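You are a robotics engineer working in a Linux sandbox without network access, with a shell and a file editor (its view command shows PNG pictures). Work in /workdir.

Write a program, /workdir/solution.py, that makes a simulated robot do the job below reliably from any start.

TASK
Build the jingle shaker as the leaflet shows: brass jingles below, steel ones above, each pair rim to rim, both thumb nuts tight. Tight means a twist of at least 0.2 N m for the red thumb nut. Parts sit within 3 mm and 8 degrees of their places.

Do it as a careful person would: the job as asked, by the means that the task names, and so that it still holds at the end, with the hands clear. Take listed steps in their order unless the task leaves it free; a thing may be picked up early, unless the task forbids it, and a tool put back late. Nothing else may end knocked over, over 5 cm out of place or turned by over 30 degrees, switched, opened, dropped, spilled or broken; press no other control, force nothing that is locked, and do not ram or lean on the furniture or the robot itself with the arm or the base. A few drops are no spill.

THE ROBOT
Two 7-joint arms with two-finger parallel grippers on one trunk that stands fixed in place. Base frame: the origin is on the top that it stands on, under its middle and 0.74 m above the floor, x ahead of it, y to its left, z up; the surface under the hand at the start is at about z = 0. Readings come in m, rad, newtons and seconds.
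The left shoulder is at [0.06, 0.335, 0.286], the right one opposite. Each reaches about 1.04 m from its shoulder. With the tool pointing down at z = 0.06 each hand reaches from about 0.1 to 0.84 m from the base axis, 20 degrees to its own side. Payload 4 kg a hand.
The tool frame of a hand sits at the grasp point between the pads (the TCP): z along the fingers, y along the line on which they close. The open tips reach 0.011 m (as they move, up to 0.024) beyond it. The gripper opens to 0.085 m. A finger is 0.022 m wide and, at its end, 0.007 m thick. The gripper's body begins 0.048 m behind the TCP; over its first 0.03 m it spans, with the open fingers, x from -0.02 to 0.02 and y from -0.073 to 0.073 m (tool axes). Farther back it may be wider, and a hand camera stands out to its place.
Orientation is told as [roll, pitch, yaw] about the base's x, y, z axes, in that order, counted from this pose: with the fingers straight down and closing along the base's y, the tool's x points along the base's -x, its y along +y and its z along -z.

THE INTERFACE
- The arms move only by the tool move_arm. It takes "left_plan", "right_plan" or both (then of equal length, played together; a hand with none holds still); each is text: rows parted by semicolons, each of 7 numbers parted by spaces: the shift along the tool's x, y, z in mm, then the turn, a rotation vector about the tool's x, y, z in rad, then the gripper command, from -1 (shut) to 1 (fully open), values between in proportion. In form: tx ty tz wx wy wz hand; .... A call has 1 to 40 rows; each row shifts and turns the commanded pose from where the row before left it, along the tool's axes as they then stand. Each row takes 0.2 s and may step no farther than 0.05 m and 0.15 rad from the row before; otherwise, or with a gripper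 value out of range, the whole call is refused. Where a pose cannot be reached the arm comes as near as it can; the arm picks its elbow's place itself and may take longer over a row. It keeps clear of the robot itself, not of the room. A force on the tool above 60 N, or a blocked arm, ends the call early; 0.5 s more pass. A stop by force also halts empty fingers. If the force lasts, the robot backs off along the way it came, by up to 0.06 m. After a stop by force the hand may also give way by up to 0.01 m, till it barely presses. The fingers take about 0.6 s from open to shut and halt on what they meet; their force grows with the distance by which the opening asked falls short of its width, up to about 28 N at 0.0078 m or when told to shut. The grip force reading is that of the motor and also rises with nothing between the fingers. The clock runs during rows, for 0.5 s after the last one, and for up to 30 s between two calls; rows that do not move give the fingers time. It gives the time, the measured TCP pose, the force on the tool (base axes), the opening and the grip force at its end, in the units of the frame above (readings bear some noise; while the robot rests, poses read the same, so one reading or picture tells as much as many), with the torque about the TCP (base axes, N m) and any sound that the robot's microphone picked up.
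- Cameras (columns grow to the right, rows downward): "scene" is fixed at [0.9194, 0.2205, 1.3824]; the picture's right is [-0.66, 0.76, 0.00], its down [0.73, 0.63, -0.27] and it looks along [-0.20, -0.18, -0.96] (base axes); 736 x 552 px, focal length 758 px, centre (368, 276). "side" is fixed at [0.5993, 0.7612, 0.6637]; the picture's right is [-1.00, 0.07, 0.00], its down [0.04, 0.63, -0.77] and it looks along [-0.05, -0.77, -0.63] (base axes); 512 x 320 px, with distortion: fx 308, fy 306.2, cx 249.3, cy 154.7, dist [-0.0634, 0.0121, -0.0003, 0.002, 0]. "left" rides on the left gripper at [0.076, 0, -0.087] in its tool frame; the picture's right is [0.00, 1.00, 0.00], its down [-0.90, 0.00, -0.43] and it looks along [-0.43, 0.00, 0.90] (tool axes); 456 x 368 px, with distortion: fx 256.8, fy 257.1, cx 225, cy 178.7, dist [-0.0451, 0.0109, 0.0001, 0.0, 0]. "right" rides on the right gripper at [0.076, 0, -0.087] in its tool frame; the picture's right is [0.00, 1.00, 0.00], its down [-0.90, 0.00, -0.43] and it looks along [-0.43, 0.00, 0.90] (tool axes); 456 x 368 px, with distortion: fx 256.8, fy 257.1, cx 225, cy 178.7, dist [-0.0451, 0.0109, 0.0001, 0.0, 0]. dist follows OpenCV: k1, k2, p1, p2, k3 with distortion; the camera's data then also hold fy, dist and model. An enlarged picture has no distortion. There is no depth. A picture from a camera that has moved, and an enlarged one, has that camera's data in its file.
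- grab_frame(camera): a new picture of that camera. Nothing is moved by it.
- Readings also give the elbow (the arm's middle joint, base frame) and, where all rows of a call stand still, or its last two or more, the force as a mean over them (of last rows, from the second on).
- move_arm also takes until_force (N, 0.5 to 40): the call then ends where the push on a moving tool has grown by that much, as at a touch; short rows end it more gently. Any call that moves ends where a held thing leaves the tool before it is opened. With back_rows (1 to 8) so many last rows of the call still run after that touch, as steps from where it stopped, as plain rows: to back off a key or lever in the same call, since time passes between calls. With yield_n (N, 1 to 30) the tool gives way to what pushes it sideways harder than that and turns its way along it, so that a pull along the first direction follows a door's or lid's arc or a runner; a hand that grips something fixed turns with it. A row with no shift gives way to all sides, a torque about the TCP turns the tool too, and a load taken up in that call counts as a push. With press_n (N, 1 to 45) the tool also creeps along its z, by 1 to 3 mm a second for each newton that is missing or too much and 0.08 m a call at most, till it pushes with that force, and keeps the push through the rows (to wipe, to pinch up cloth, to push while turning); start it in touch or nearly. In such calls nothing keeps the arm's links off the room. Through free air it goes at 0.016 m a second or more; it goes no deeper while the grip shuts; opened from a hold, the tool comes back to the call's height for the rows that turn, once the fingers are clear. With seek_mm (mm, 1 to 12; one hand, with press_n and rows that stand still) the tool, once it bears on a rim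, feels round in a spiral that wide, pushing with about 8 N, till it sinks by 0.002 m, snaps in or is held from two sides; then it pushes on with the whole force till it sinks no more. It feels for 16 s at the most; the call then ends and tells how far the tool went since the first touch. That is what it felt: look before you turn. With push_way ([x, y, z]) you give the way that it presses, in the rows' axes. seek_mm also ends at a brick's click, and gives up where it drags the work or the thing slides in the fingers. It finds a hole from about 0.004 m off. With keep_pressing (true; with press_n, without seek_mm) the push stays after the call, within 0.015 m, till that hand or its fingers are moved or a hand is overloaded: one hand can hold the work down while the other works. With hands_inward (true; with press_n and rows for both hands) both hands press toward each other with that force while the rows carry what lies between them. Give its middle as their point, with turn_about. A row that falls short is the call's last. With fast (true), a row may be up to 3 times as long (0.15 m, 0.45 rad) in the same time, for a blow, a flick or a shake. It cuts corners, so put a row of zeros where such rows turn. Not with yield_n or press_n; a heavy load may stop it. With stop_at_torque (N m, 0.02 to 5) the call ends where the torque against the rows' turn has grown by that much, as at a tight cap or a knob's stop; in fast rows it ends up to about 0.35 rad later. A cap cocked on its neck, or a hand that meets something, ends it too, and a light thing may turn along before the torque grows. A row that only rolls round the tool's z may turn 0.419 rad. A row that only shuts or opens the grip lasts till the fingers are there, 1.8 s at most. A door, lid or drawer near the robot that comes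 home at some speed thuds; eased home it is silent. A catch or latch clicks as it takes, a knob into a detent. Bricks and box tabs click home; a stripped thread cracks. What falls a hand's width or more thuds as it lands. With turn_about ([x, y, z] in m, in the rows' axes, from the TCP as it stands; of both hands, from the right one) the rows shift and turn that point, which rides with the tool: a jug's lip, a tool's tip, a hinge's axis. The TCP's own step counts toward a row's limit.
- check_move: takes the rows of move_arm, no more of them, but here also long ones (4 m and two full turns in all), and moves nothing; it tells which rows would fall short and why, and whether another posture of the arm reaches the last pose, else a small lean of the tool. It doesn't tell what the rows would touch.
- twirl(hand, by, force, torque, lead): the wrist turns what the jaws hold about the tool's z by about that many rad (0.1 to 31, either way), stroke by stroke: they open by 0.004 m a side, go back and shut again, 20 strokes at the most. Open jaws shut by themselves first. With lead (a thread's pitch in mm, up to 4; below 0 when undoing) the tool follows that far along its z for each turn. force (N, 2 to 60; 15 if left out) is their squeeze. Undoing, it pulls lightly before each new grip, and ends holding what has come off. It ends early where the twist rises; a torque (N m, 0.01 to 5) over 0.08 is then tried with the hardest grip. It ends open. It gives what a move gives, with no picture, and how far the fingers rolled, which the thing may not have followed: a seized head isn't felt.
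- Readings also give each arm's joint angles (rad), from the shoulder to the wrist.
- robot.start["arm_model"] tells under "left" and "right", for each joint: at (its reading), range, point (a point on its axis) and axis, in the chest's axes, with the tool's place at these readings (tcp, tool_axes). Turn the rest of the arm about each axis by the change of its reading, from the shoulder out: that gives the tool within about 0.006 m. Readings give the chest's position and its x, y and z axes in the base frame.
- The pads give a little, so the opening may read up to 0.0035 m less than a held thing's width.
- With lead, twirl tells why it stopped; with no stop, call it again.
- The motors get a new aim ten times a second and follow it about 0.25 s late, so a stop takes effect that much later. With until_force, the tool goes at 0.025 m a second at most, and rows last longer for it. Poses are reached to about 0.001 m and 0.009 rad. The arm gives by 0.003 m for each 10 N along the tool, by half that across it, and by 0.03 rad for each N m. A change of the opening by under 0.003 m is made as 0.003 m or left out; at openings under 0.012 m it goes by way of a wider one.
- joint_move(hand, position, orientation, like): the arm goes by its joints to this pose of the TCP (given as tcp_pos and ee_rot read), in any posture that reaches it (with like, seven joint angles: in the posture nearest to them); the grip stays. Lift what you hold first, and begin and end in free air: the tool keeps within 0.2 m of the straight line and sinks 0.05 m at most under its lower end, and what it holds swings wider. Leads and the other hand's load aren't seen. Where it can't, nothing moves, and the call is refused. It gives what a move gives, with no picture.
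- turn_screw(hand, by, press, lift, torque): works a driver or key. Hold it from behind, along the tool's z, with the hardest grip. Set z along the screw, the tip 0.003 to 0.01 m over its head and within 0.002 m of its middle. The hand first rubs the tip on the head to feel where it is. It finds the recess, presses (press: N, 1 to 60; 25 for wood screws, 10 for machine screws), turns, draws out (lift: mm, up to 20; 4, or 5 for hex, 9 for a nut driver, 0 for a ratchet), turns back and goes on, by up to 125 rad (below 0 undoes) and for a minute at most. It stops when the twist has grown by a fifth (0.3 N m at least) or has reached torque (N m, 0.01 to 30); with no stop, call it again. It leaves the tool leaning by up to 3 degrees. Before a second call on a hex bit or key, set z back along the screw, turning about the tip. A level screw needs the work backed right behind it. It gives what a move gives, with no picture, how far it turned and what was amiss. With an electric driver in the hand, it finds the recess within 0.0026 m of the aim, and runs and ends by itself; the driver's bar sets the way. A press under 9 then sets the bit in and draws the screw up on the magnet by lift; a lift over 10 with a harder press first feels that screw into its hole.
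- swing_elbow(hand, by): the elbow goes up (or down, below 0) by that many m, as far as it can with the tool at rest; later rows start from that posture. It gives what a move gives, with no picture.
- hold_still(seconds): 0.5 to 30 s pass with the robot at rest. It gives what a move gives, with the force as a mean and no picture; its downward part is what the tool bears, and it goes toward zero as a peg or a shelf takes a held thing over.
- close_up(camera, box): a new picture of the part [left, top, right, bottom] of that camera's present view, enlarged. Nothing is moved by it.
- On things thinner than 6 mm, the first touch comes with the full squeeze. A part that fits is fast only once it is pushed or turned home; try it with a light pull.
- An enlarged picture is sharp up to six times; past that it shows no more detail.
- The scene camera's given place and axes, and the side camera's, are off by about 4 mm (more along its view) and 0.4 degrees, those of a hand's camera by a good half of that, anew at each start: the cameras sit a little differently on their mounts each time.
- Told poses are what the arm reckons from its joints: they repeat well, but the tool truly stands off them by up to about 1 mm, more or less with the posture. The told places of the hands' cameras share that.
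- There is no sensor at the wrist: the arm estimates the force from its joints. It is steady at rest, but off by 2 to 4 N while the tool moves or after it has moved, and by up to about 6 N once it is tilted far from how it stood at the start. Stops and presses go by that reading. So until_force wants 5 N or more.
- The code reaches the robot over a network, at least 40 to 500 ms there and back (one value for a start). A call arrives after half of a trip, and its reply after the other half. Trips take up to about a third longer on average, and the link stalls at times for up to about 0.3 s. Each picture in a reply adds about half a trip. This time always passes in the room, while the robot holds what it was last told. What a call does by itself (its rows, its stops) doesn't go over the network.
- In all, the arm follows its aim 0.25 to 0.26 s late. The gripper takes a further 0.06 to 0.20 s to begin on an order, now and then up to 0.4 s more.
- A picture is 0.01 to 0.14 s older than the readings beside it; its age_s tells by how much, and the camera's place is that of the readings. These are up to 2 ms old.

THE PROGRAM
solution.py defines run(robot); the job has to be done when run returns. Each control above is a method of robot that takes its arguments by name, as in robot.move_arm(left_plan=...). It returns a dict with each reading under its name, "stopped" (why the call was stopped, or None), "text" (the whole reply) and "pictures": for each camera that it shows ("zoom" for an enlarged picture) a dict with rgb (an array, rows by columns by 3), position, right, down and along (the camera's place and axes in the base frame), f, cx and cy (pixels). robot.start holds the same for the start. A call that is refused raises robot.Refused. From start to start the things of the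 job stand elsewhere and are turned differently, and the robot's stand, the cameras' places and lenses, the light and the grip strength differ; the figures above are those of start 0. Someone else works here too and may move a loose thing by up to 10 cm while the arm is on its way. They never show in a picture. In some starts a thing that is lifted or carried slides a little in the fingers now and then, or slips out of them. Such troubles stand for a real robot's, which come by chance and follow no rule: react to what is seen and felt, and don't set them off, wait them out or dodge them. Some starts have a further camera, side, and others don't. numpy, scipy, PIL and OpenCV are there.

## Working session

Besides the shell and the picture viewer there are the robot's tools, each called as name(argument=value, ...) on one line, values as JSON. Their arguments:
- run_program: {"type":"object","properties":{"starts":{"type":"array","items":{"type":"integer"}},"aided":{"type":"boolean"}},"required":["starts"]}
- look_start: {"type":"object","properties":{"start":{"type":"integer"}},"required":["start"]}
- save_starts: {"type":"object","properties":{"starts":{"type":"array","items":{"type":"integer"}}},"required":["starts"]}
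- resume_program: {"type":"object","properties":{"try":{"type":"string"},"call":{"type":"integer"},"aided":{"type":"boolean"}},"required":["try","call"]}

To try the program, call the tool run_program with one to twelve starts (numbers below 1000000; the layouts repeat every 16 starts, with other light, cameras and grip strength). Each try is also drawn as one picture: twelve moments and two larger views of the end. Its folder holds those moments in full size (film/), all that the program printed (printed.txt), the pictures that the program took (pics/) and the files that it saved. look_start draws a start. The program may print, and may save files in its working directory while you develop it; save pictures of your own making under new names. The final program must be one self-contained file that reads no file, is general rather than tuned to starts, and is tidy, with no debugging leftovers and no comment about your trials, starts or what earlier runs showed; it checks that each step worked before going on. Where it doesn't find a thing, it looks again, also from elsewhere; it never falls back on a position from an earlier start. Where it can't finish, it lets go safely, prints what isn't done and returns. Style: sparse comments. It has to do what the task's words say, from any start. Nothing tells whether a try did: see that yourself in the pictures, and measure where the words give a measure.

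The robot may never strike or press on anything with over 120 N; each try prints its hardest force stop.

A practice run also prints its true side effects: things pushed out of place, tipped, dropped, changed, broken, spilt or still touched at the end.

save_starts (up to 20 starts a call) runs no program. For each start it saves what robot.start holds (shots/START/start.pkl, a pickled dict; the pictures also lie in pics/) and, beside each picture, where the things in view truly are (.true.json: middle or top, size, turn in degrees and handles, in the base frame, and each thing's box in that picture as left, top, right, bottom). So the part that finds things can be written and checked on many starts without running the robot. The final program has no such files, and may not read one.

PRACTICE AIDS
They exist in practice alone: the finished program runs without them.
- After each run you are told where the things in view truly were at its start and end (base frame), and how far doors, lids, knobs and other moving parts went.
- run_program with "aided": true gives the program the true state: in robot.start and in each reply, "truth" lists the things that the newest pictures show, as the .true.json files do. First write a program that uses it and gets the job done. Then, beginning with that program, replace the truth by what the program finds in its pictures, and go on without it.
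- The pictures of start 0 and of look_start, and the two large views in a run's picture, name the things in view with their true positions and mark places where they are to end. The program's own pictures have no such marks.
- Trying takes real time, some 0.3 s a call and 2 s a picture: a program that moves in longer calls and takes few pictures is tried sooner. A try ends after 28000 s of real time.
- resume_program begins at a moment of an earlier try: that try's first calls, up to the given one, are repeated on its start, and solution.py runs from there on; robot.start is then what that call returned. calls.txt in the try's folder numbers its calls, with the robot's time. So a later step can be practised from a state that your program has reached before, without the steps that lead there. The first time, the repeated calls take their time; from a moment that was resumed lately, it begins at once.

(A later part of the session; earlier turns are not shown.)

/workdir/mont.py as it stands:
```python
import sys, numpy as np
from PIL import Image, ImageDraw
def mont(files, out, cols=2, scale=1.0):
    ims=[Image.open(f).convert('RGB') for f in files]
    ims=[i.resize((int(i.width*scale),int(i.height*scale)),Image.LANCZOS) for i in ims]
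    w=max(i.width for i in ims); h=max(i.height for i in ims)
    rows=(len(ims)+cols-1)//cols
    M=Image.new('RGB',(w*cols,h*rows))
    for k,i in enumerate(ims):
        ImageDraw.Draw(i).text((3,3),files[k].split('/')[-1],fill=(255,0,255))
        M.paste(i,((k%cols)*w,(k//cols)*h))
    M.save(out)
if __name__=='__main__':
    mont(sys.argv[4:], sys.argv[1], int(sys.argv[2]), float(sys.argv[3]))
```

View /tmp/a.png

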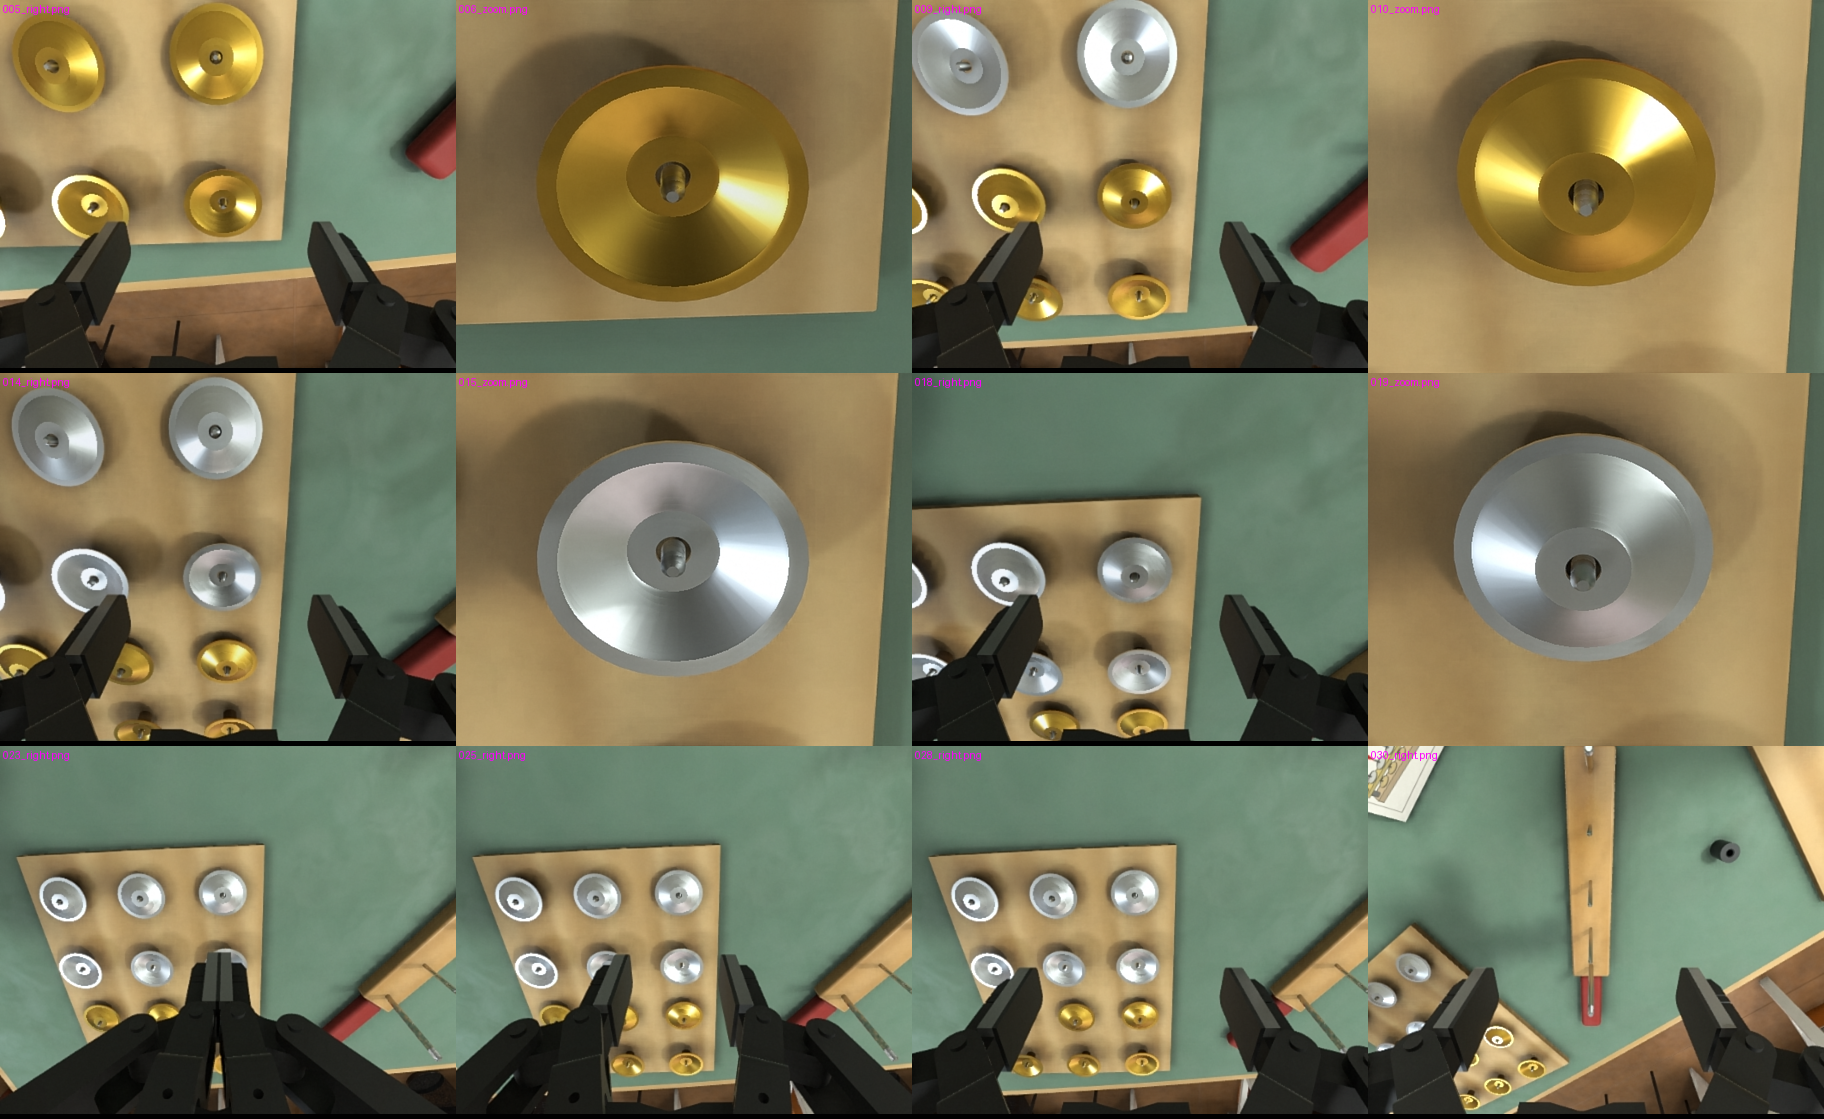

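View /tmp/b.png

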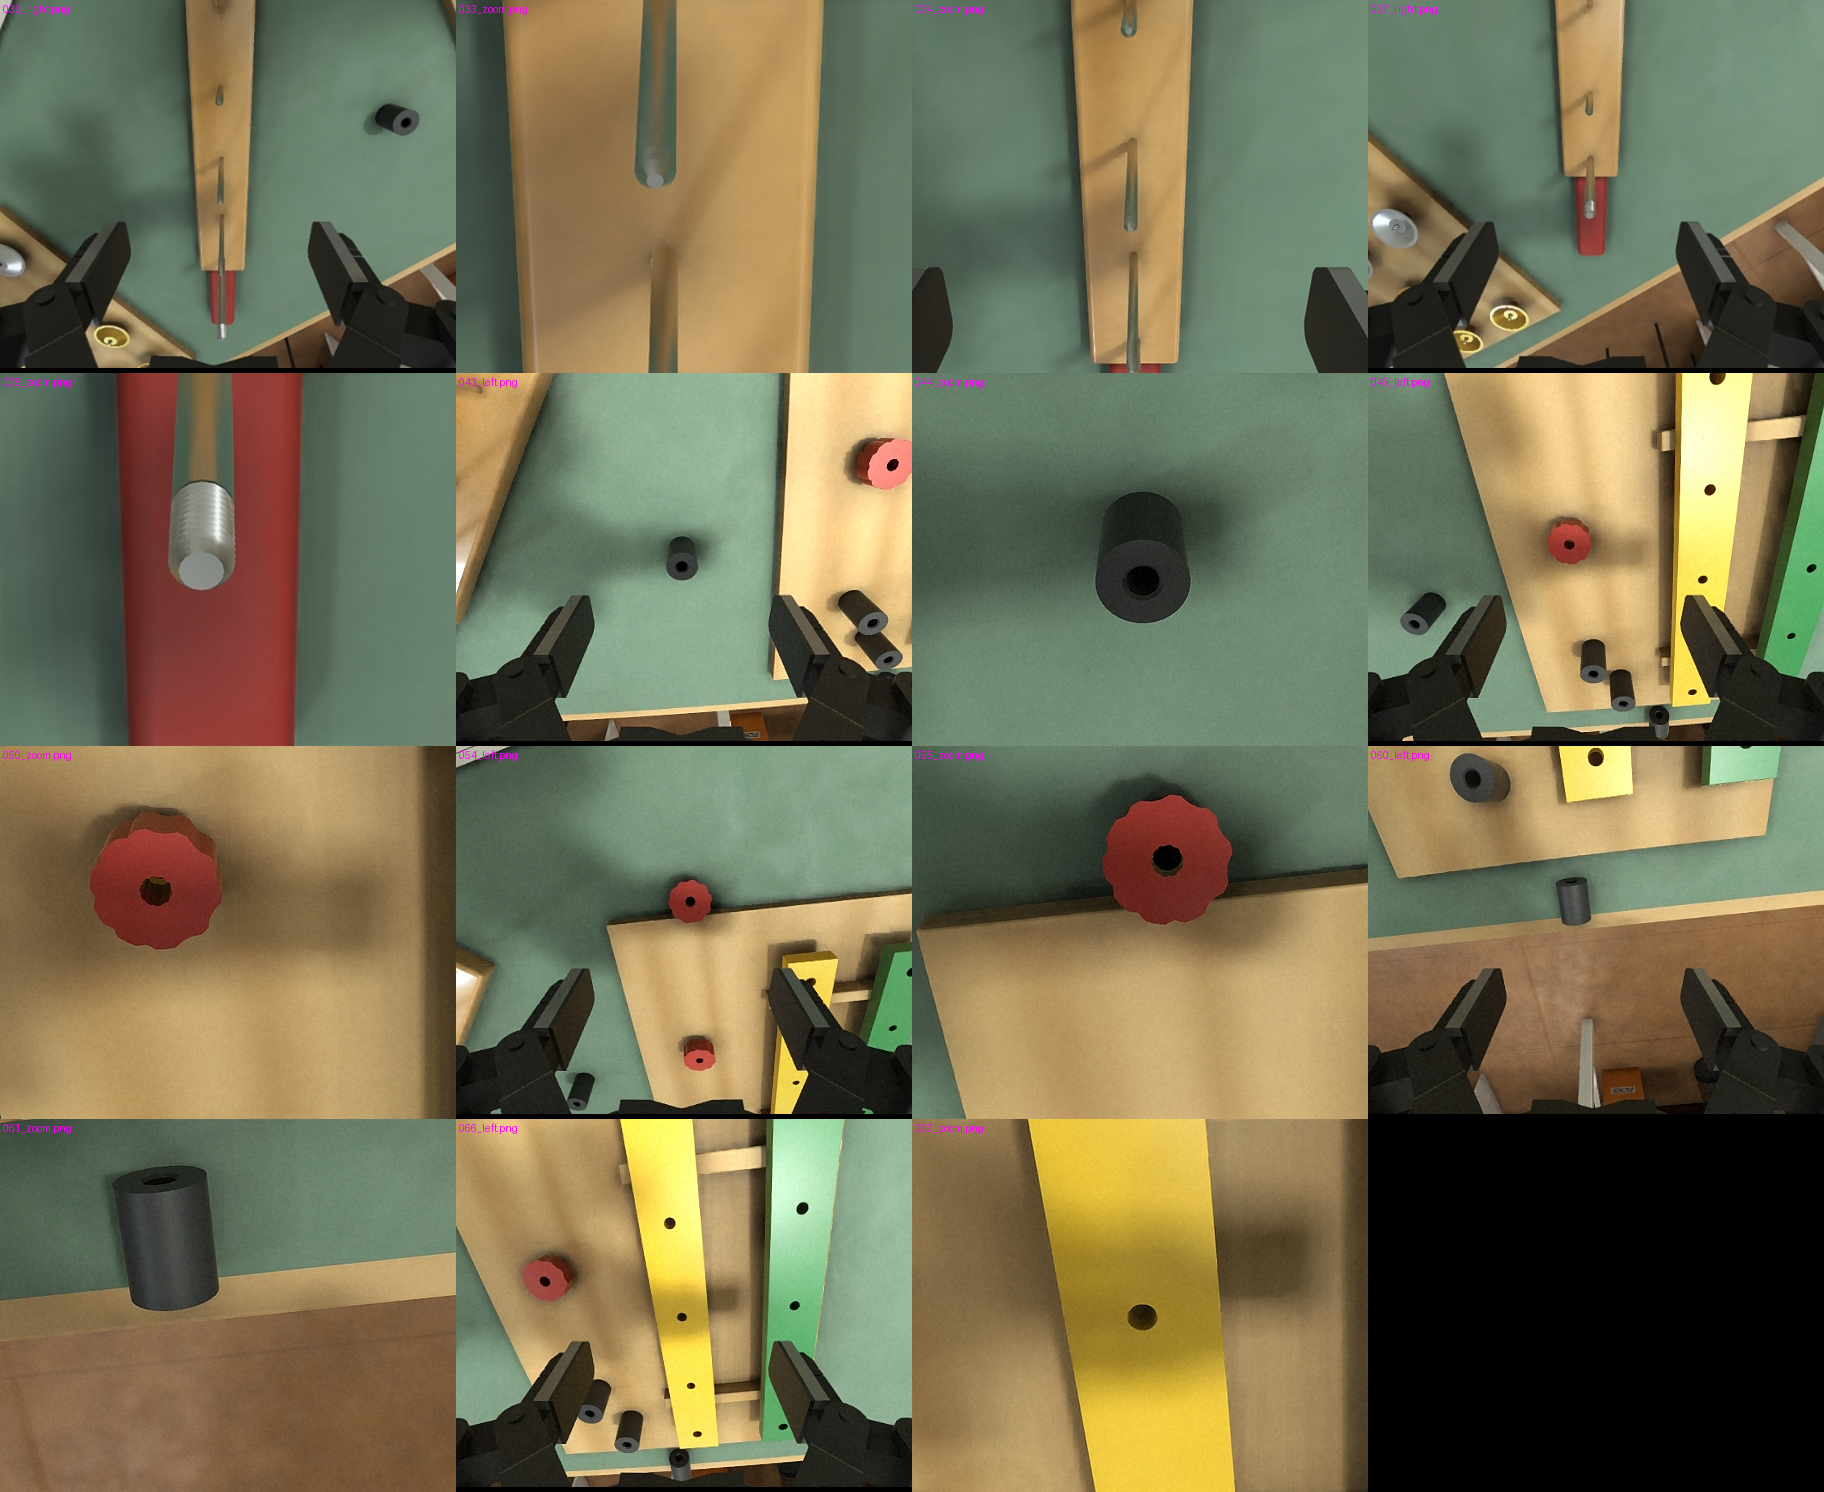

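save_starts(starts=[16,26,42,28,18,1002,50010])

```text
shots/16: start.pkl, pics/000_scene.true.json, pics/000_right.true.json, pics/000_left.true.json, pics/000_side.true.json
shots/26: start.pkl, pics/000_scene.true.json, pics/000_right.true.json, pics/000_left.true.json, pics/000_side.true.json
shots/42: start.pkl, pics/000_scene.true.json, pics/000_right.true.json, pics/000_left.true.json, pics/000_side.true.json
shots/28: start.pkl, pics/000_scene.true.json, pics/000_right.true.json, pics/000_left.true.json, pics/000_side.true.json
shots/18: start.pkl, pics/000_scene.true.json, pics/000_right.true.json, pics/000_left.true.json, pics/000_side.true.json
shots/1002: start.pkl, pics/000_scene.true.json, pics/000_right.true.json, pics/000_left.true.json, pics/000_side.true.json
shots/50010: start.pkl, pics/000_scene.true.json, pics/000_right.true.json, pics/000_left.true.json, pics/000_side.true.json
```

```bash
cd /workdir; python3 -c "
import json,glob,pickle
for s in (0,16,10,26,42,1002,50010,12,28,2,18):
    T={}
    for f in glob.glob(f'shots/{s}/pics/*.true.json'):
        for t in json.load(open(f))['things']:
            T[(t['name'],tuple(t['centre']))]=t
    d=pickle.load(open(f'shots/{s}/start.pkl','rb'))
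    print('---',s,list(d['pictures']),d['left_tcp_pos'],d['left_joint angles'],d['right_joint angles'],d['pictures']['scene']['position'],d['pictures']['scene']['f'])
    print([(t['name'][-6:],t['centre'],t['yaw']) for k,t in sorted(T.items()) if 'jingle' not in k[0]])
"; python3 mont.py /tmp/a.png 2 1 shots/{26,42,1002,50010}/pics/000_scene.png; python3 mont.py /tmp/b.png 3 1 shots/{10,26,42}/pics/000_side.png shots/{10,12,2}/pics/000_left.png
```

```text
--- 0 ['scene', 'right', 'left', 'side'] [0.4372, 0.1421, 0.2804] [0.007, 0.365, -0.637, 1.576, 0.223, 1.276, 2.464] [-0.024, 0.339, -0.67, 1.501, 0.211, 1.375, 2.485] [0.9194 0.2205 1.3824] 758.3
[(' frame', [0.533, -0.049, 0.051], -34.0), ('spacer', [0.548, 0.11, 0.013], 4.0), ('spacer', [0.622, 0.264, 0.022], -173.0), ('r rail', [0.506, 0.308, 0.026], -173.0)]
--- 16 ['scene', 'right', 'left', 'side'] [0.4845, 0.2461, 0.2504] [-0.377, 0.48, -0.857, 1.6, 0.379, 1.234, 2.592] [-0.517, 0.538, -1.159, 1.475, 0.492, 1.449, 2.492] [0.8323 0.0584 1.0642] 598.9
[(' frame', [0.533, -0.049, 0.051], -34.0), ('spacer', [0.548, 0.11, 0.013], 4.0), ('spacer', [0.622, 0.264, 0.022], -173.0), ('r rail', [0.506, 0.308, 0.026], -173.0)]
--- 10 ['scene', 'right', 'left', 'side'] [0.4069, 0.2141, 0.2834] [-0.127, 0.208, -0.541, 1.738, 0.113, 1.227, 2.7] [-0.037, 0.356, -0.688, 1.552, 0.23, 1.318, 2.463] [ 0.6004 -0.123   1.0744] 561.2
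[(' frame', [0.434, 0.04, 0.051], -147.0), ('spacer', [0.372, 0.276, 0.022], 89.0), ('spacer', [0.391, 0.225, 0.013], 28.0), ('r rail', [0.213, 0.247, 0.026], -131.0)]
--- 26 ['scene', 'right', 'left', 'side'] [0.5121, 0.3228, 0.3014] [-0.691, 0.696, -1.349, 1.414, 0.675, 1.552, 2.531] [-0.405, 0.403, 0.433, 1.253, -0.164, 1.518, -2.325] [0.3511 0.0393 1.2199] 576.0
[(' frame', [0.434, 0.04, 0.051], -147.0), ('spacer', [0.372, 0.276, 0.022], 89.0), ('spacer', [0.391, 0.225, 0.013], 28.0), ('r rail', [0.213, 0.247, 0.026], -131.0)]
--- 42 ['scene', 'right', 'left', 'side'] [0.4246, 0.1759, 0.3301] [-0.154, 0.283, -0.733, 1.529, 0.19, 1.403, 2.55] [-0.202, 0.384, -0.845, 1.682, 0.304, 1.211, 2.428] [0.7226 0.2151 1.045 ] 624.9
[(' frame', [0.434, 0.04, 0.051], -147.0), ('spacer', [0.372, 0.276, 0.022], 89.0), ('spacer', [0.391, 0.225, 0.013], 28.0), ('r rail', [0.213, 0.247, 0.026], -131.0)]
--- 1002 ['scene', 'right', 'left', 'side'] [0.4052, 0.2176, 0.3004] [-0.344, 0.227, -0.805, 1.7, 0.169, 1.288, 2.646] [-0.051, 0.36, -0.66, 1.656, 0.234, 1.206, 2.48] [0.7646 0.2339 1.0271] 621.0
[(' frame', [0.434, 0.04, 0.051], -147.0), ('spacer', [0.372, 0.276, 0.022], 89.0), ('spacer', [0.391, 0.225, 0.013], 28.0), ('r rail', [0.213, 0.247, 0.026], -131.0)]
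--- 50010 ['scene', 'right', 'left', 'side'] [0.4973, 0.2204, 0.2482] [-0.347, 0.562, -0.951, 1.543, 0.469, 1.279, 2.473] [0.063, 0.374, -0.62, 1.478, 0.218, 1.358, 2.447] [0.8033 0.4162 1.3445] 758.3
[(' frame', [0.434, 0.04, 0.051], -147.0), ('spacer', [0.372, 0.276, 0.022], 89.0), ('spacer', [0.391, 0.225, 0.013], 28.0), ('r rail', [0.213, 0.247, 0.026], -131.0)]
--- 12 ['scene', 'right', 'left', 'side'] [0.4523, 0.0836, 0.3014] [0.319, 0.407, -0.365, 1.393, 0.145, 1.37, 2.456] [-0.635, 0.532, -1.293, 1.449, 0.511, 1.538, 2.505] [1.0055 0.0987 1.3664] 758.3
[(' frame', [0.457, -0.162, 0.051], 173.0), ('spacer', [0.63, 0.082, 0.013], 132.0), ('spacer', [0.698, 0.187, 0.013], -171.0), ('r rail', [0.523, 0.297, 0.026], 178.0)]
--- 28 ['scene', 'right', 'left', 'side'] [0.432, 0.1574, 0.3231] [-0.066, 0.316, -0.686, 1.504, 0.201, 1.393, 2.512] [-0.44, 0.304, -1.052, 1.557, 0.265, 1.435, 2.513] [ 0.7444 -0.0937  1.0872] 682.4
[(' frame', [0.457, -0.162, 0.051], 173.0), ('spacer', [0.63, 0.082, 0.013], 132.0), ('spacer', [0.698, 0.188, 0.013], -171.0), ('r rail', [0.523, 0.297, 0.026], 178.0)]
--- 2 ['scene', 'right', 'left', 'side'] [0.4325, 0.1545, 0.3655] [0.042, 0.279, -0.546, 1.386, 0.145, 1.515, 2.564] [-0.077, 0.311, -0.691, 1.504, 0.199, 1.396, 2.515] [ 0.8108 -0.0891  1.0938] 677.0
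[(' frame', [0.488, -0.049, 0.051], 93.0), ('spacer', [0.648, 0.065, 0.013], 114.0), ('spacer', [0.7, 0.336, 0.01], 97.0), ('r rail', [0.521, 0.293, 0.026], -176.0)]
--- 18 ['scene', 'right', 'left', 'side'] [0.4148, 0.1989, 0.3754] [-0.253, 0.222, -0.77, 1.452, 0.154, 1.527, 2.628] [-0.757, 0.33, -1.405, 1.524, 0.326, 1.56, 2.499] [ 0.9125 -0.1501  1.0539] 644.9
[(' frame', [0.488, -0.05, 0.051], 93.0), ('spacer', [0.648, 0.065, 0.013], 114.0), ('spacer', [0.7, 0.336, 0.01], 97.0), ('r rail', [0.522, 0.293, 0.026], -176.0)]
```

View /tmp/a.png

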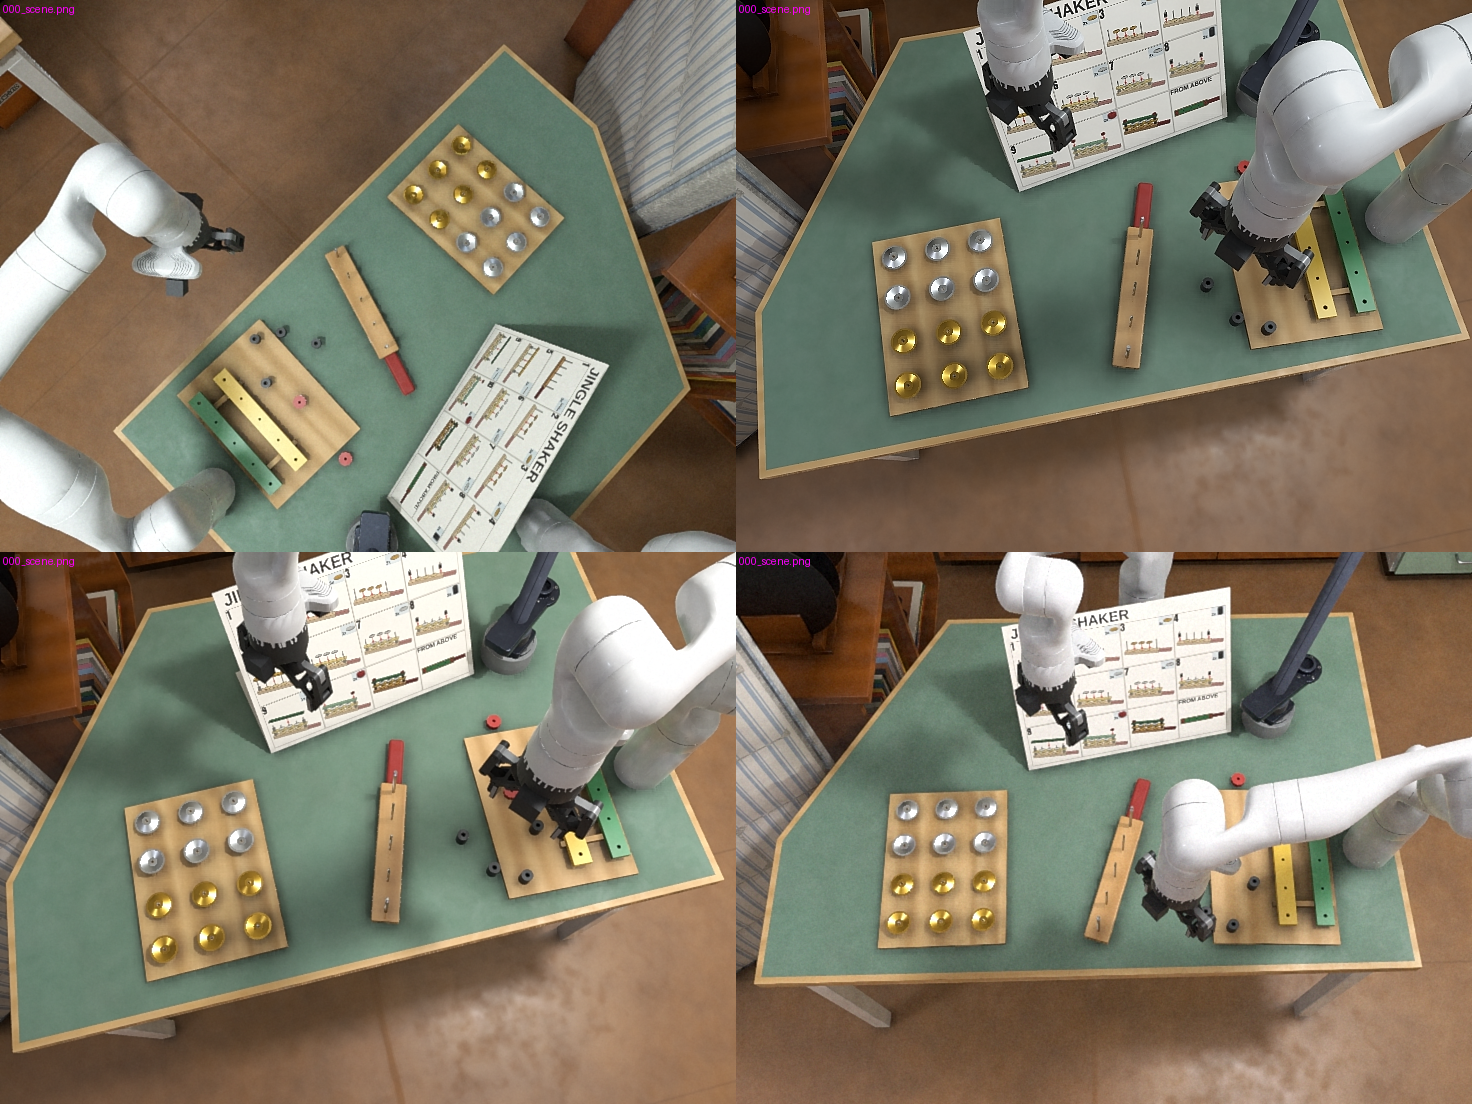

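```bash
cd /workdir; cat > t1.py <<'EOF'
import pickle, numpy as np, cv2, sys
from PIL import Image
def rect(p,z=0,res=0.0015):
    xs=np.arange(-0.15,1.0,res); ys=np.arange(-0.7,0.7,res)
    X,Y=np.meshgrid(xs,ys,indexing='ij')
    v=np.stack([X,Y,X*0+z],-1)-p['position']
    d=v@p['along']; u=p['cx']+p['f']*(v@p['right'])/d; w=p['cy']+p['f']*(v@p['down'])/d
    im=cv2.remap(p['rgb'],u.astype('f4'),w.astype('f4'),cv2.INTER_LINEAR)
    for x in np.arange(-0.1,1.0,0.1):
        r=int((x+0.15)/res); im[r,::3]=(255,0,255); cv2.putText(im,'%.1f'%x,(2,r),0,0.4,(255,255,0))
    for y in np.arange(-0.6,0.7,0.1):
        r=int((y+0.7)/res); im[::3,r]=(255,0,255); cv2.putText(im,'%.1f'%y,(r,10),0,0.4,(255,255,0))
    return im
S=[26,50010,12,4]
ims=[rect(pickle.load(open(f'shots/{s}/start.pkl','rb'))['pictures']['scene']) for s in S]
Image.fromarray(np.vstack([np.hstack(ims[:2]),np.hstack(ims[2:])])).save('/tmp/a.png')
EOF
python3 t1.py
```

```text
(no output)
```

View /tmp/a.png

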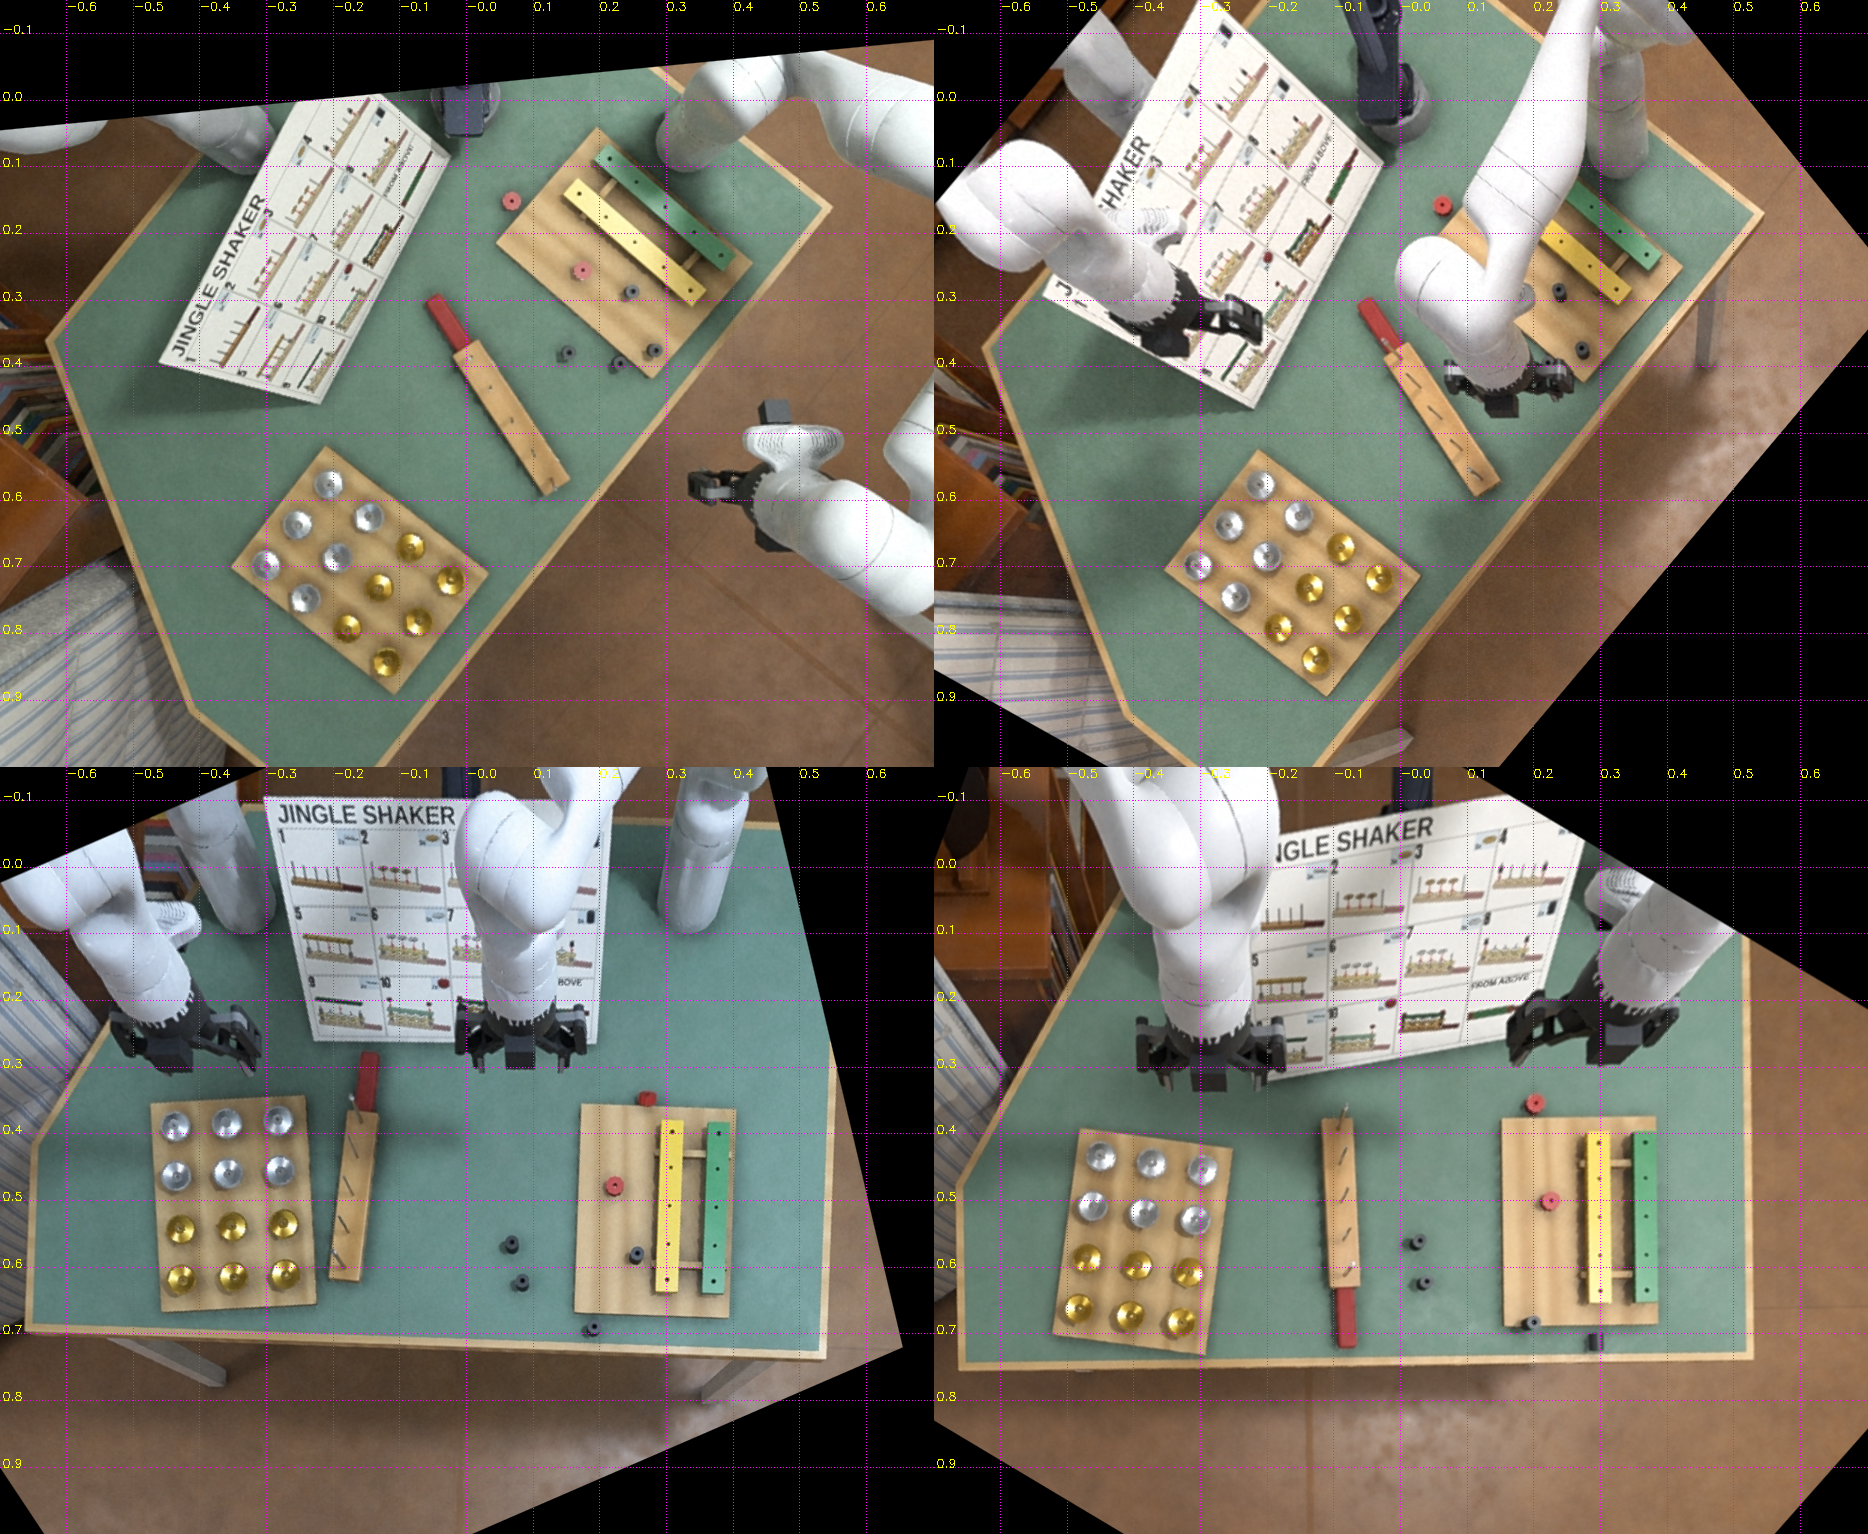

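View /tmp/b.png

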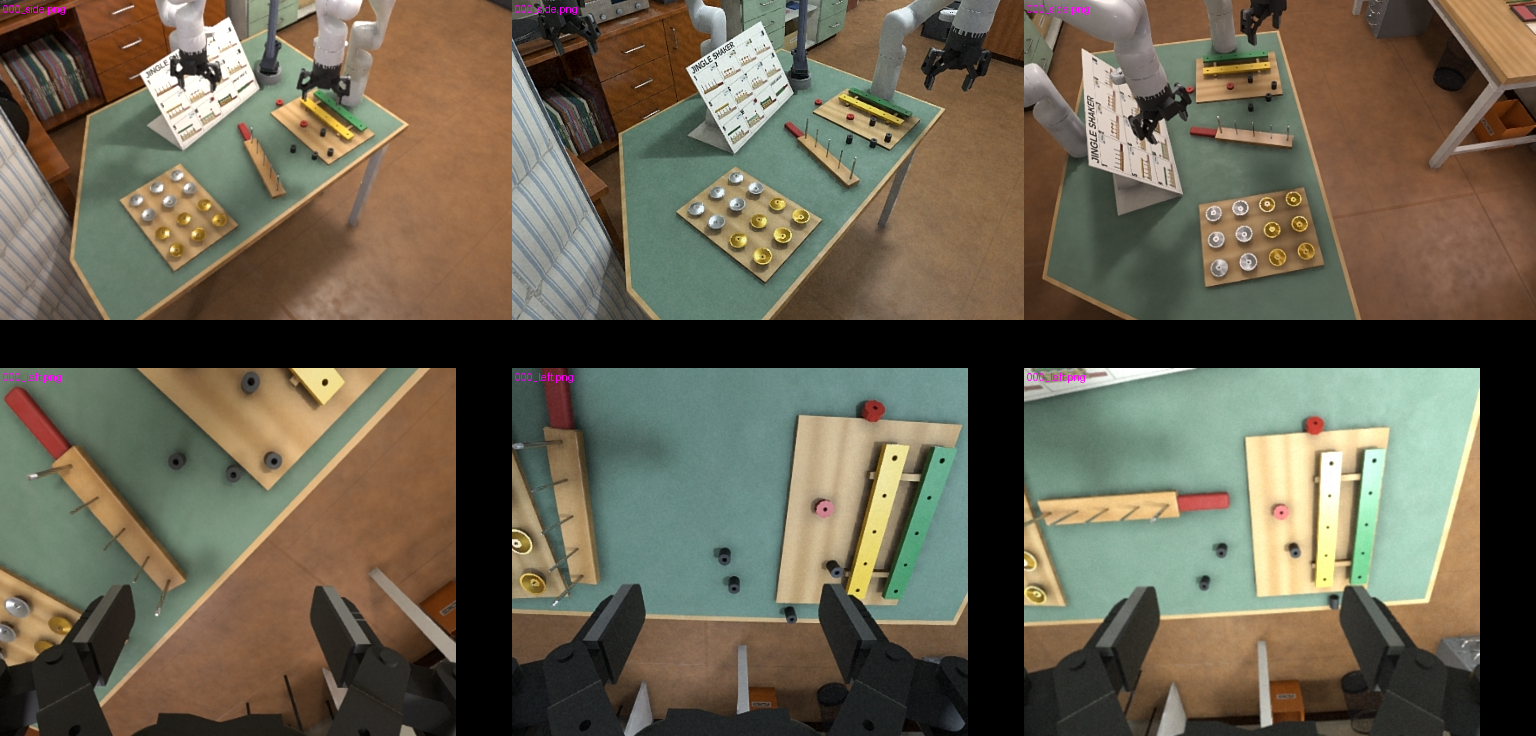

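```bash
cd /workdir; cat > lib0.py <<'EOF'
import numpy as np, json, os, pickle
from scipy.spatial.transform import Rotation as Rot
R0=np.diag([-1.,1,-1])
def Rz(a): return Rot.from_euler('z',a).as_matrix()
def pose(yaw, pitch=0.0):
    return Rz(yaw)@Rot.from_euler('y',pitch).as_matrix()@R0
LOG=[]
class Arm:
    def __init__(s, robot, name, yaw=None):
        s.r=robot; s.n=name; s.read(robot.start); s.cp=s.p.copy(); s.g=1.0
        s.yaw=robot.start[name+'_ee_rot'][2] if yaw is None else yaw; s.pitch=0.0
        if abs(s.yaw)<0.01: s.yaw=0.0
    def read(s,d):
        s.d=d
        s.p=np.array(d[s.n+'_tcp_pos']); s.R=Rot.from_euler('xyz',d[s.n+'_ee_rot']).as_matrix()@R0
        s.F=np.array(d[s.n+'_contact_force']); s.w=d[s.n+'_width']
    def rows(s,p,yaw=None,pitch=None,w=None,step=0.04,astep=0.14):
        yaw=s.yaw if yaw is None else yaw; pitch=s.pitch if pitch is None else pitch
        if w is not None: s.g=np.clip(w/0.0425-1,-1,1)
        p=np.array(p,float)
        n=int(max(1,np.ceil(np.linalg.norm(p-s.cp)/step),np.ceil(np.hypot(yaw-s.yaw,pitch-s.pitch)/astep)))
        out=[]; d=(p-s.cp)/n; Rk=pose(s.yaw,s.pitch)
        for k in range(1,n+1):
            Rn=pose(s.yaw+(yaw-s.yaw)*k/n,s.pitch+(pitch-s.pitch)*k/n)
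            out.append("%.3f %.3f %.3f %.6f %.6f %.6f %.4f"%(*(Rk.T@d*1000),*Rot.from_matrix(Rk.T@Rn).as_rotvec(),s.g))
            Rk=Rn
        s.cp=p; s.yaw=yaw; s.pitch=pitch
        return out
    def show(s,d):
        s.read(d)
        print(s.n[0],'t',d['t'],'p',s.p,'err',np.round((s.p-s.cp)*1000,1),np.round(Rot.from_matrix(s.R@pose(s.yaw,s.pitch).T).as_rotvec()*1000).astype(int),'F',s.F,'T',d[s.n+'_wrist_torque'],'w',s.w,d[s.n+'_grip_force'],'q',np.round(d[s.n+'_joint angles'],2),d['stopped'] or '',{k:v for k,v in d.items() if not(k.startswith(('left','right','chest')) or k in('t','text','stopped','truth','pictures'))} or '')
    def go(s,p=None,yaw=None,pitch=None,w=None,hold=0,step=0.04,**kw):
        rows=s.rows(s.cp if p is None else p,yaw,pitch,w,step); rows+=["0 0 0 0 0 0 %.4f"%s.g]*hold
        for i in range(0,len(rows),40):
            d=s.r.move_arm(**{s.n+'_plan':";".join(rows[i:i+40])},**kw)
        s.show(d)
        return d
    def look(s,tag=''):
        s.pic=s.r.grab_frame(camera=s.n)['pictures'][s.n]
        LOG.append(dict(s.pic,tag=tag,hand=s.n,tcp=s.p,R=s.R,w=s.w,cp=s.cp,yaw=s.yaw,zoom=1))
        return s.pic
    def zoom(s,P,z,tag=''):
        R=s.R; pos=s.p+R@[0.076,0,-0.087]
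        v=np.array(P)-pos; al=R@[-0.43,0,0.903]
        u=225+256.8*(v@R[:,1])/(v@al); w=178.7+256.8*(v@(R@[-0.903,0,-0.43]))/(v@al)
        a,b=228/z,184/z
        u=np.clip(u,a,456-a); w=np.clip(w,b,368-b)
        d=s.r.close_up(camera=s.n,box=[u-a,w-b,u+a,w+b])
        LOG.append(dict(d['pictures']['zoom'],tag=tag,hand=s.n,tcp=s.p,R=s.R,w=s.w,cp=s.cp,yaw=s.yaw,zoom=z))
        return d['pictures']['zoom']
def dump(): pickle.dump(LOG,open('log.pkl','wb'))
EOF
cat lib0.py > solution.py; cat >> solution.py <<'EOF'
def run(robot):
    L=Arm(robot,'left'); R=Arm(robot,'right')
    for plan in ("-500 0 0 0 0 0 1","0 0 0 0 0 2.0 1;0 0 0 0 0 2.0 1","0 -280 0 0 0 0 1","0 50 0 0 0 -1 1;0 0 100 0 0 0 1", "300 180 200 0 0 0 1"):
        d=robot.check_move(left_plan=plan); print({k:v for k,v in d.items() if k!='truth'})
    R.go([0.40,-0.45,0.3],-1.0)
    a=np.radians(-34); u=np.array([np.cos(a),np.sin(a),0]); c=np.array([0.533,-0.049,0])-0.045*u
    for A,sg in ((L,1),(R,-1)):
        A.go(A.cp,sg*0.6)
        for k in range(4):
            yaw=a+(np.pi/2*(k+1) if sg>0 else -np.pi/2*k)
            xt=pose(yaw)[:,0]
            A.go(c+[0,0,0.2]-0.03*xt,yaw,hold=2); A.look('frame'); A.zoom(c+[0,0,0.05],1.5,'frame')
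            for s in (-1,1):
                tip=c+s*0.108*u+[0,0,0.101]
                A.go(tip+[0,0,0.04]-0.02*xt,yaw,hold=2); A.zoom(tip,6,'bolt%d'%s)
            if sg>0:
                for s in (-1,0,1):
                    tip=c+s*0.054*u+[0,0,0.09]
                    A.go(tip+[0,0,0.04]-0.02*xt,yaw,hold=2); A.zoom(tip,6,'pin%d'%s)
        if sg>0:
            A.go([0.5,0.1,0.2],np.pi)
            for yaw in (np.pi,np.pi/2):
                xt=pose(yaw)[:,0]
                for n,P in enumerate(([0.548,0.11,0.02],[0.50,0.225,0.02],[0.365,0.23,0.01],[0.684,0.296,0.01],[0.506,0.308,0.031],[0.60,0.32,0.031],[0.498,0.38,0.031],[0.60,0.25,0.03])):
                    A.go([P[0],P[1],0.09]-0.03*xt,yaw,hold=2); A.zoom(P,2.5,'part%d'%n)
                A.go([0.5,0.3,0.18]-0.03*xt,yaw,hold=2); A.look('parts'); A.zoom([0.5,0.3,0.03],1.3,'parts')
            A.go([0.4,0.45,0.3],1.0)
    dump()
EOF
```

```text
(no output)
```

run_program(starts=[0])

```text
start 0: the program ran to its end; ended at 143 s after 128 calls; force stops 0; side effects: none; picture: runs/005_start0/film.png
truly, at the start (base frame, m): shaker frame middle [0.533, -0.049, 0.051], turned -34.0 degrees; brass jingle middle [0.696, -0.418, 0.025], turned -178.0 degrees; brass jingle middle [0.693, -0.342, 0.025], turned -178.0 degrees; brass jingle middle [0.69, -0.266, 0.025], turned -178.0 degrees; brass jingle middle [0.62, -0.421, 0.021], turned -178.0 degrees; brass jingle middle [0.617, -0.345, 0.021], turned -178.0 degrees; brass jingle middle [0.614, -0.269, 0.021], turned -178.0 degrees; shaker spacer middle [0.548, 0.11, 0.013], turned 4.0 degrees; shaker spacer middle [0.622, 0.264, 0.022], turned -173.0 degrees; yellow shaker rail middle [0.506, 0.308, 0.026], turned -173.0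 degrees; steel jingle middle [0.544, -0.424, 0.025], turned -178.0 degrees; steel jingle middle [0.541, -0.348, 0.025], turned -178.0 degrees; steel jingle middle [0.538, -0.272, 0.025], turned -178.0 degrees; steel jingle middle [0.468, -0.427, 0.021], turned -178.0 degrees; steel jingle middle [0.465, -0.351, 0.021], turned -178.0 degrees; steel jingle middle [0.462, -0.275, 0.021], turned -178.0 degrees
truly, at the end (base frame, m): shaker frame middle [0.533, -0.049, 0.051], turned -34.0 degrees; brass jingle middle [0.696, -0.418, 0.025], turned -178.0 degrees; brass jingle middle [0.693, -0.342, 0.025], turned -178.0 degrees; brass jingle middle [0.69, -0.266, 0.025], turned -178.0 degrees; brass jingle middle [0.62, -0.421, 0.021], turned -178.0 degrees; brass jingle middle [0.617, -0.345, 0.021], turned -178.0 degrees; brass jingle middle [0.614, -0.269, 0.021], turned -178.0 degrees; shaker spacer middle [0.548, 0.11, 0.013], turned 4.0 degrees; shaker spacer middle [0.622, 0.264, 0.022], turned -173.0 degrees; yellow shaker rail middle [0.506, 0.308, 0.026], turned -173.0 degrees; steel jingle middle [0.544, -0.424, 0.025], turned -178.0 degrees; steel jingle middle [0.541, -0.348, 0.025], turned -178.0 degrees; steel jingle middle [0.538, -0.272, 0.025], turned -178.0 degrees; steel jingle middle [0.468, -0.427, 0.021], turned -178.0 degrees; steel jingle middle [0.465, -0.351, 0.021], turned -178.0 degrees; steel jingle middle [0.462, -0.275, 0.021], turned -178.0 degrees
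85] err [-2.5 -0.4 -1.5] [0 2 3] F [-0.3  0.7  0. ] T [-0.1, -0.03, -0.09] w 0.0851 0.1 q [-0.23  0.47 -0.32  1.72  0.17  0.98  1.41]  
l t 108.4 p [0.3973 0.4492 0.2982] err [-2.7 -0.8 -1.8] [-3 -1  0] F [0.8 2.1 0.4] T [-0.32, 0.16, 0.02] w 0.0851 0.0 q [-0.88  0.19 -0.64  1.72  0.12  1.27  2.36]  
r t 109.7 p [ 0.4003 -0.45    0.3001] err [0.3 0.  0.1] [ 2 -1  6] F [0.3 1.  0. ] T [-0.35, 0.06, -0.13] w 0.0851 0.1 q [-0.62  0.16 -0.33  1.72  0.05  1.27  2.83]  
r t 112.9 p [ 0.5202 -0.0405  0.1997] err [-0.4  0.1 -0.3] [ 0  0 -4] F [2.  0.2 0.9] T [-0.05, 0.13, 0.05] w 0.0851 0.2 q [ 0.32  0.69 -0.45  1.29  0.3   1.23  1.77]  
r t 115.2 p [0.4221 0.0247 0.141 ] err [-0.6 -0.7 -0. ] [0 0 3] F [ 2.6  0.4 -0.1] T [-0.09, 0.33, 0.09] w 0.0851 0.1 q [ 0.5   0.68 -0.45  1.53  0.32  1.01  1.51]  
r t 117.7 p [ 0.6016 -0.0955  0.1403] err [-0.2 -0.1 -0.7] [1 2 3] F [1.2 1.8 0.3] T [-0.34, 0.18, 0.1] w 0.0851 0.1 q [ 0.2   0.85 -0.44  1.17  0.35  1.19  1.92]  
r t 121.4 p [ 0.4782 -0.049   0.1999] err [-0.7 -0.3 -0.1] [ 1 -3  3] F [ 1.7 -0.2 -1.8] T [0.0, 0.11, -0.01] w 0.0851 0.0 q [ 0.55  0.55 -0.07  1.47  0.04  1.12  0.36]  
r t 123.8 p [0.3945 0.0197 0.1407] err [-0.5 -0.3 -0.3] [0 0 2] F [ 0.8  0.1 -1.1] T [-0.07, 0.01, -0.06] w 0.0851 0.1 q [ 0.75  0.59 -0.08  1.62  0.06  0.93  0.13]  
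r t 126.3 p [ 0.5738 -0.1009  0.1404] err [-0.2 -0.1 -0.6] [ 2 -1  2] F [ 1.8  0.6 -0.1] T [-0.28, 0.19, -0.11] w 0.0851 0.0 q [ 0.38  0.74 -0.08  1.31  0.06  1.09  0.52]  
r t 130.0 p [ 0.4698 -0.0074  0.1995] err [-1.  -0.3 -0.5] [ 4 -3  2] F [ 0.7  0.  -0.1] T [-0.08, 0.04, 0.09] w 0.0851 0.1 q [ 0.86  0.6   0.33  1.41 -0.2   1.16 -1.09]  
r t 132.1 p [0.3887 0.0476 0.1408] err [-0.9 -0.1 -0.2] [ 4 -3  2] F [ 1.8  1.  -0.2] T [-0.33, 0.13, -0.01] w 0.0851 0.0 q [ 1.04  0.62  0.3   1.58 -0.21  0.97 -1.26]  
r t 134.6 p [ 0.5681 -0.073   0.1398] err [-0.5  0.  -1.2] [3 1 4] F [ 1.9  1.1 -0.3] T [-0.33, 0.16, -0.16] w 0.0851 0.0 q [ 0.62  0.76  0.29  1.29 -0.23  1.12 -0.89]  
r t 138.2 p [0.5117 0.0011 0.1991] err [-0.8  0.1 -0.9] [-1  3  0] F [ 1.7 -1.   0. ] T [0.02, 0.21, -0.16] w 0.0851 0.0 q [ 0.99  0.74  0.71  1.25 -0.48  1.31 -2.46]  
r t 140.6 p [0.4169 0.0532 0.1404] err [-0.4  0.1 -0.6] [-1  3  0] F [1.8 0.3 1.2] T [-0.22, 0.19, 0.04] w 0.0851 0.1 q [ 1.21  0.73  0.69  1.49 -0.5   1.1  -2.58]  
r t 143.1 p [ 0.5958 -0.068   0.1399] err [-0.6 -0.4 -1.1] [-1  3  2] F [-1.3  0.6  1.7] T [-0.28, -0.18, -0.1] w 0.0851 0.0 q [ 0.76  0.88  0.65  1.17 -0.52  1.25 -2.29]
```

```bash
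cd /workdir; ls runs; head -12 runs/004*/printed.txt | cut -c1-900; tail -15 runs/004*/printed.txt
```

```text
002_start0
003_start0
005_start0head: cannot open 'runs/004*/printed.txt' for reading: No such file or directory
tail: cannot open 'runs/004*/printed.txt' for reading: No such file or directory
```

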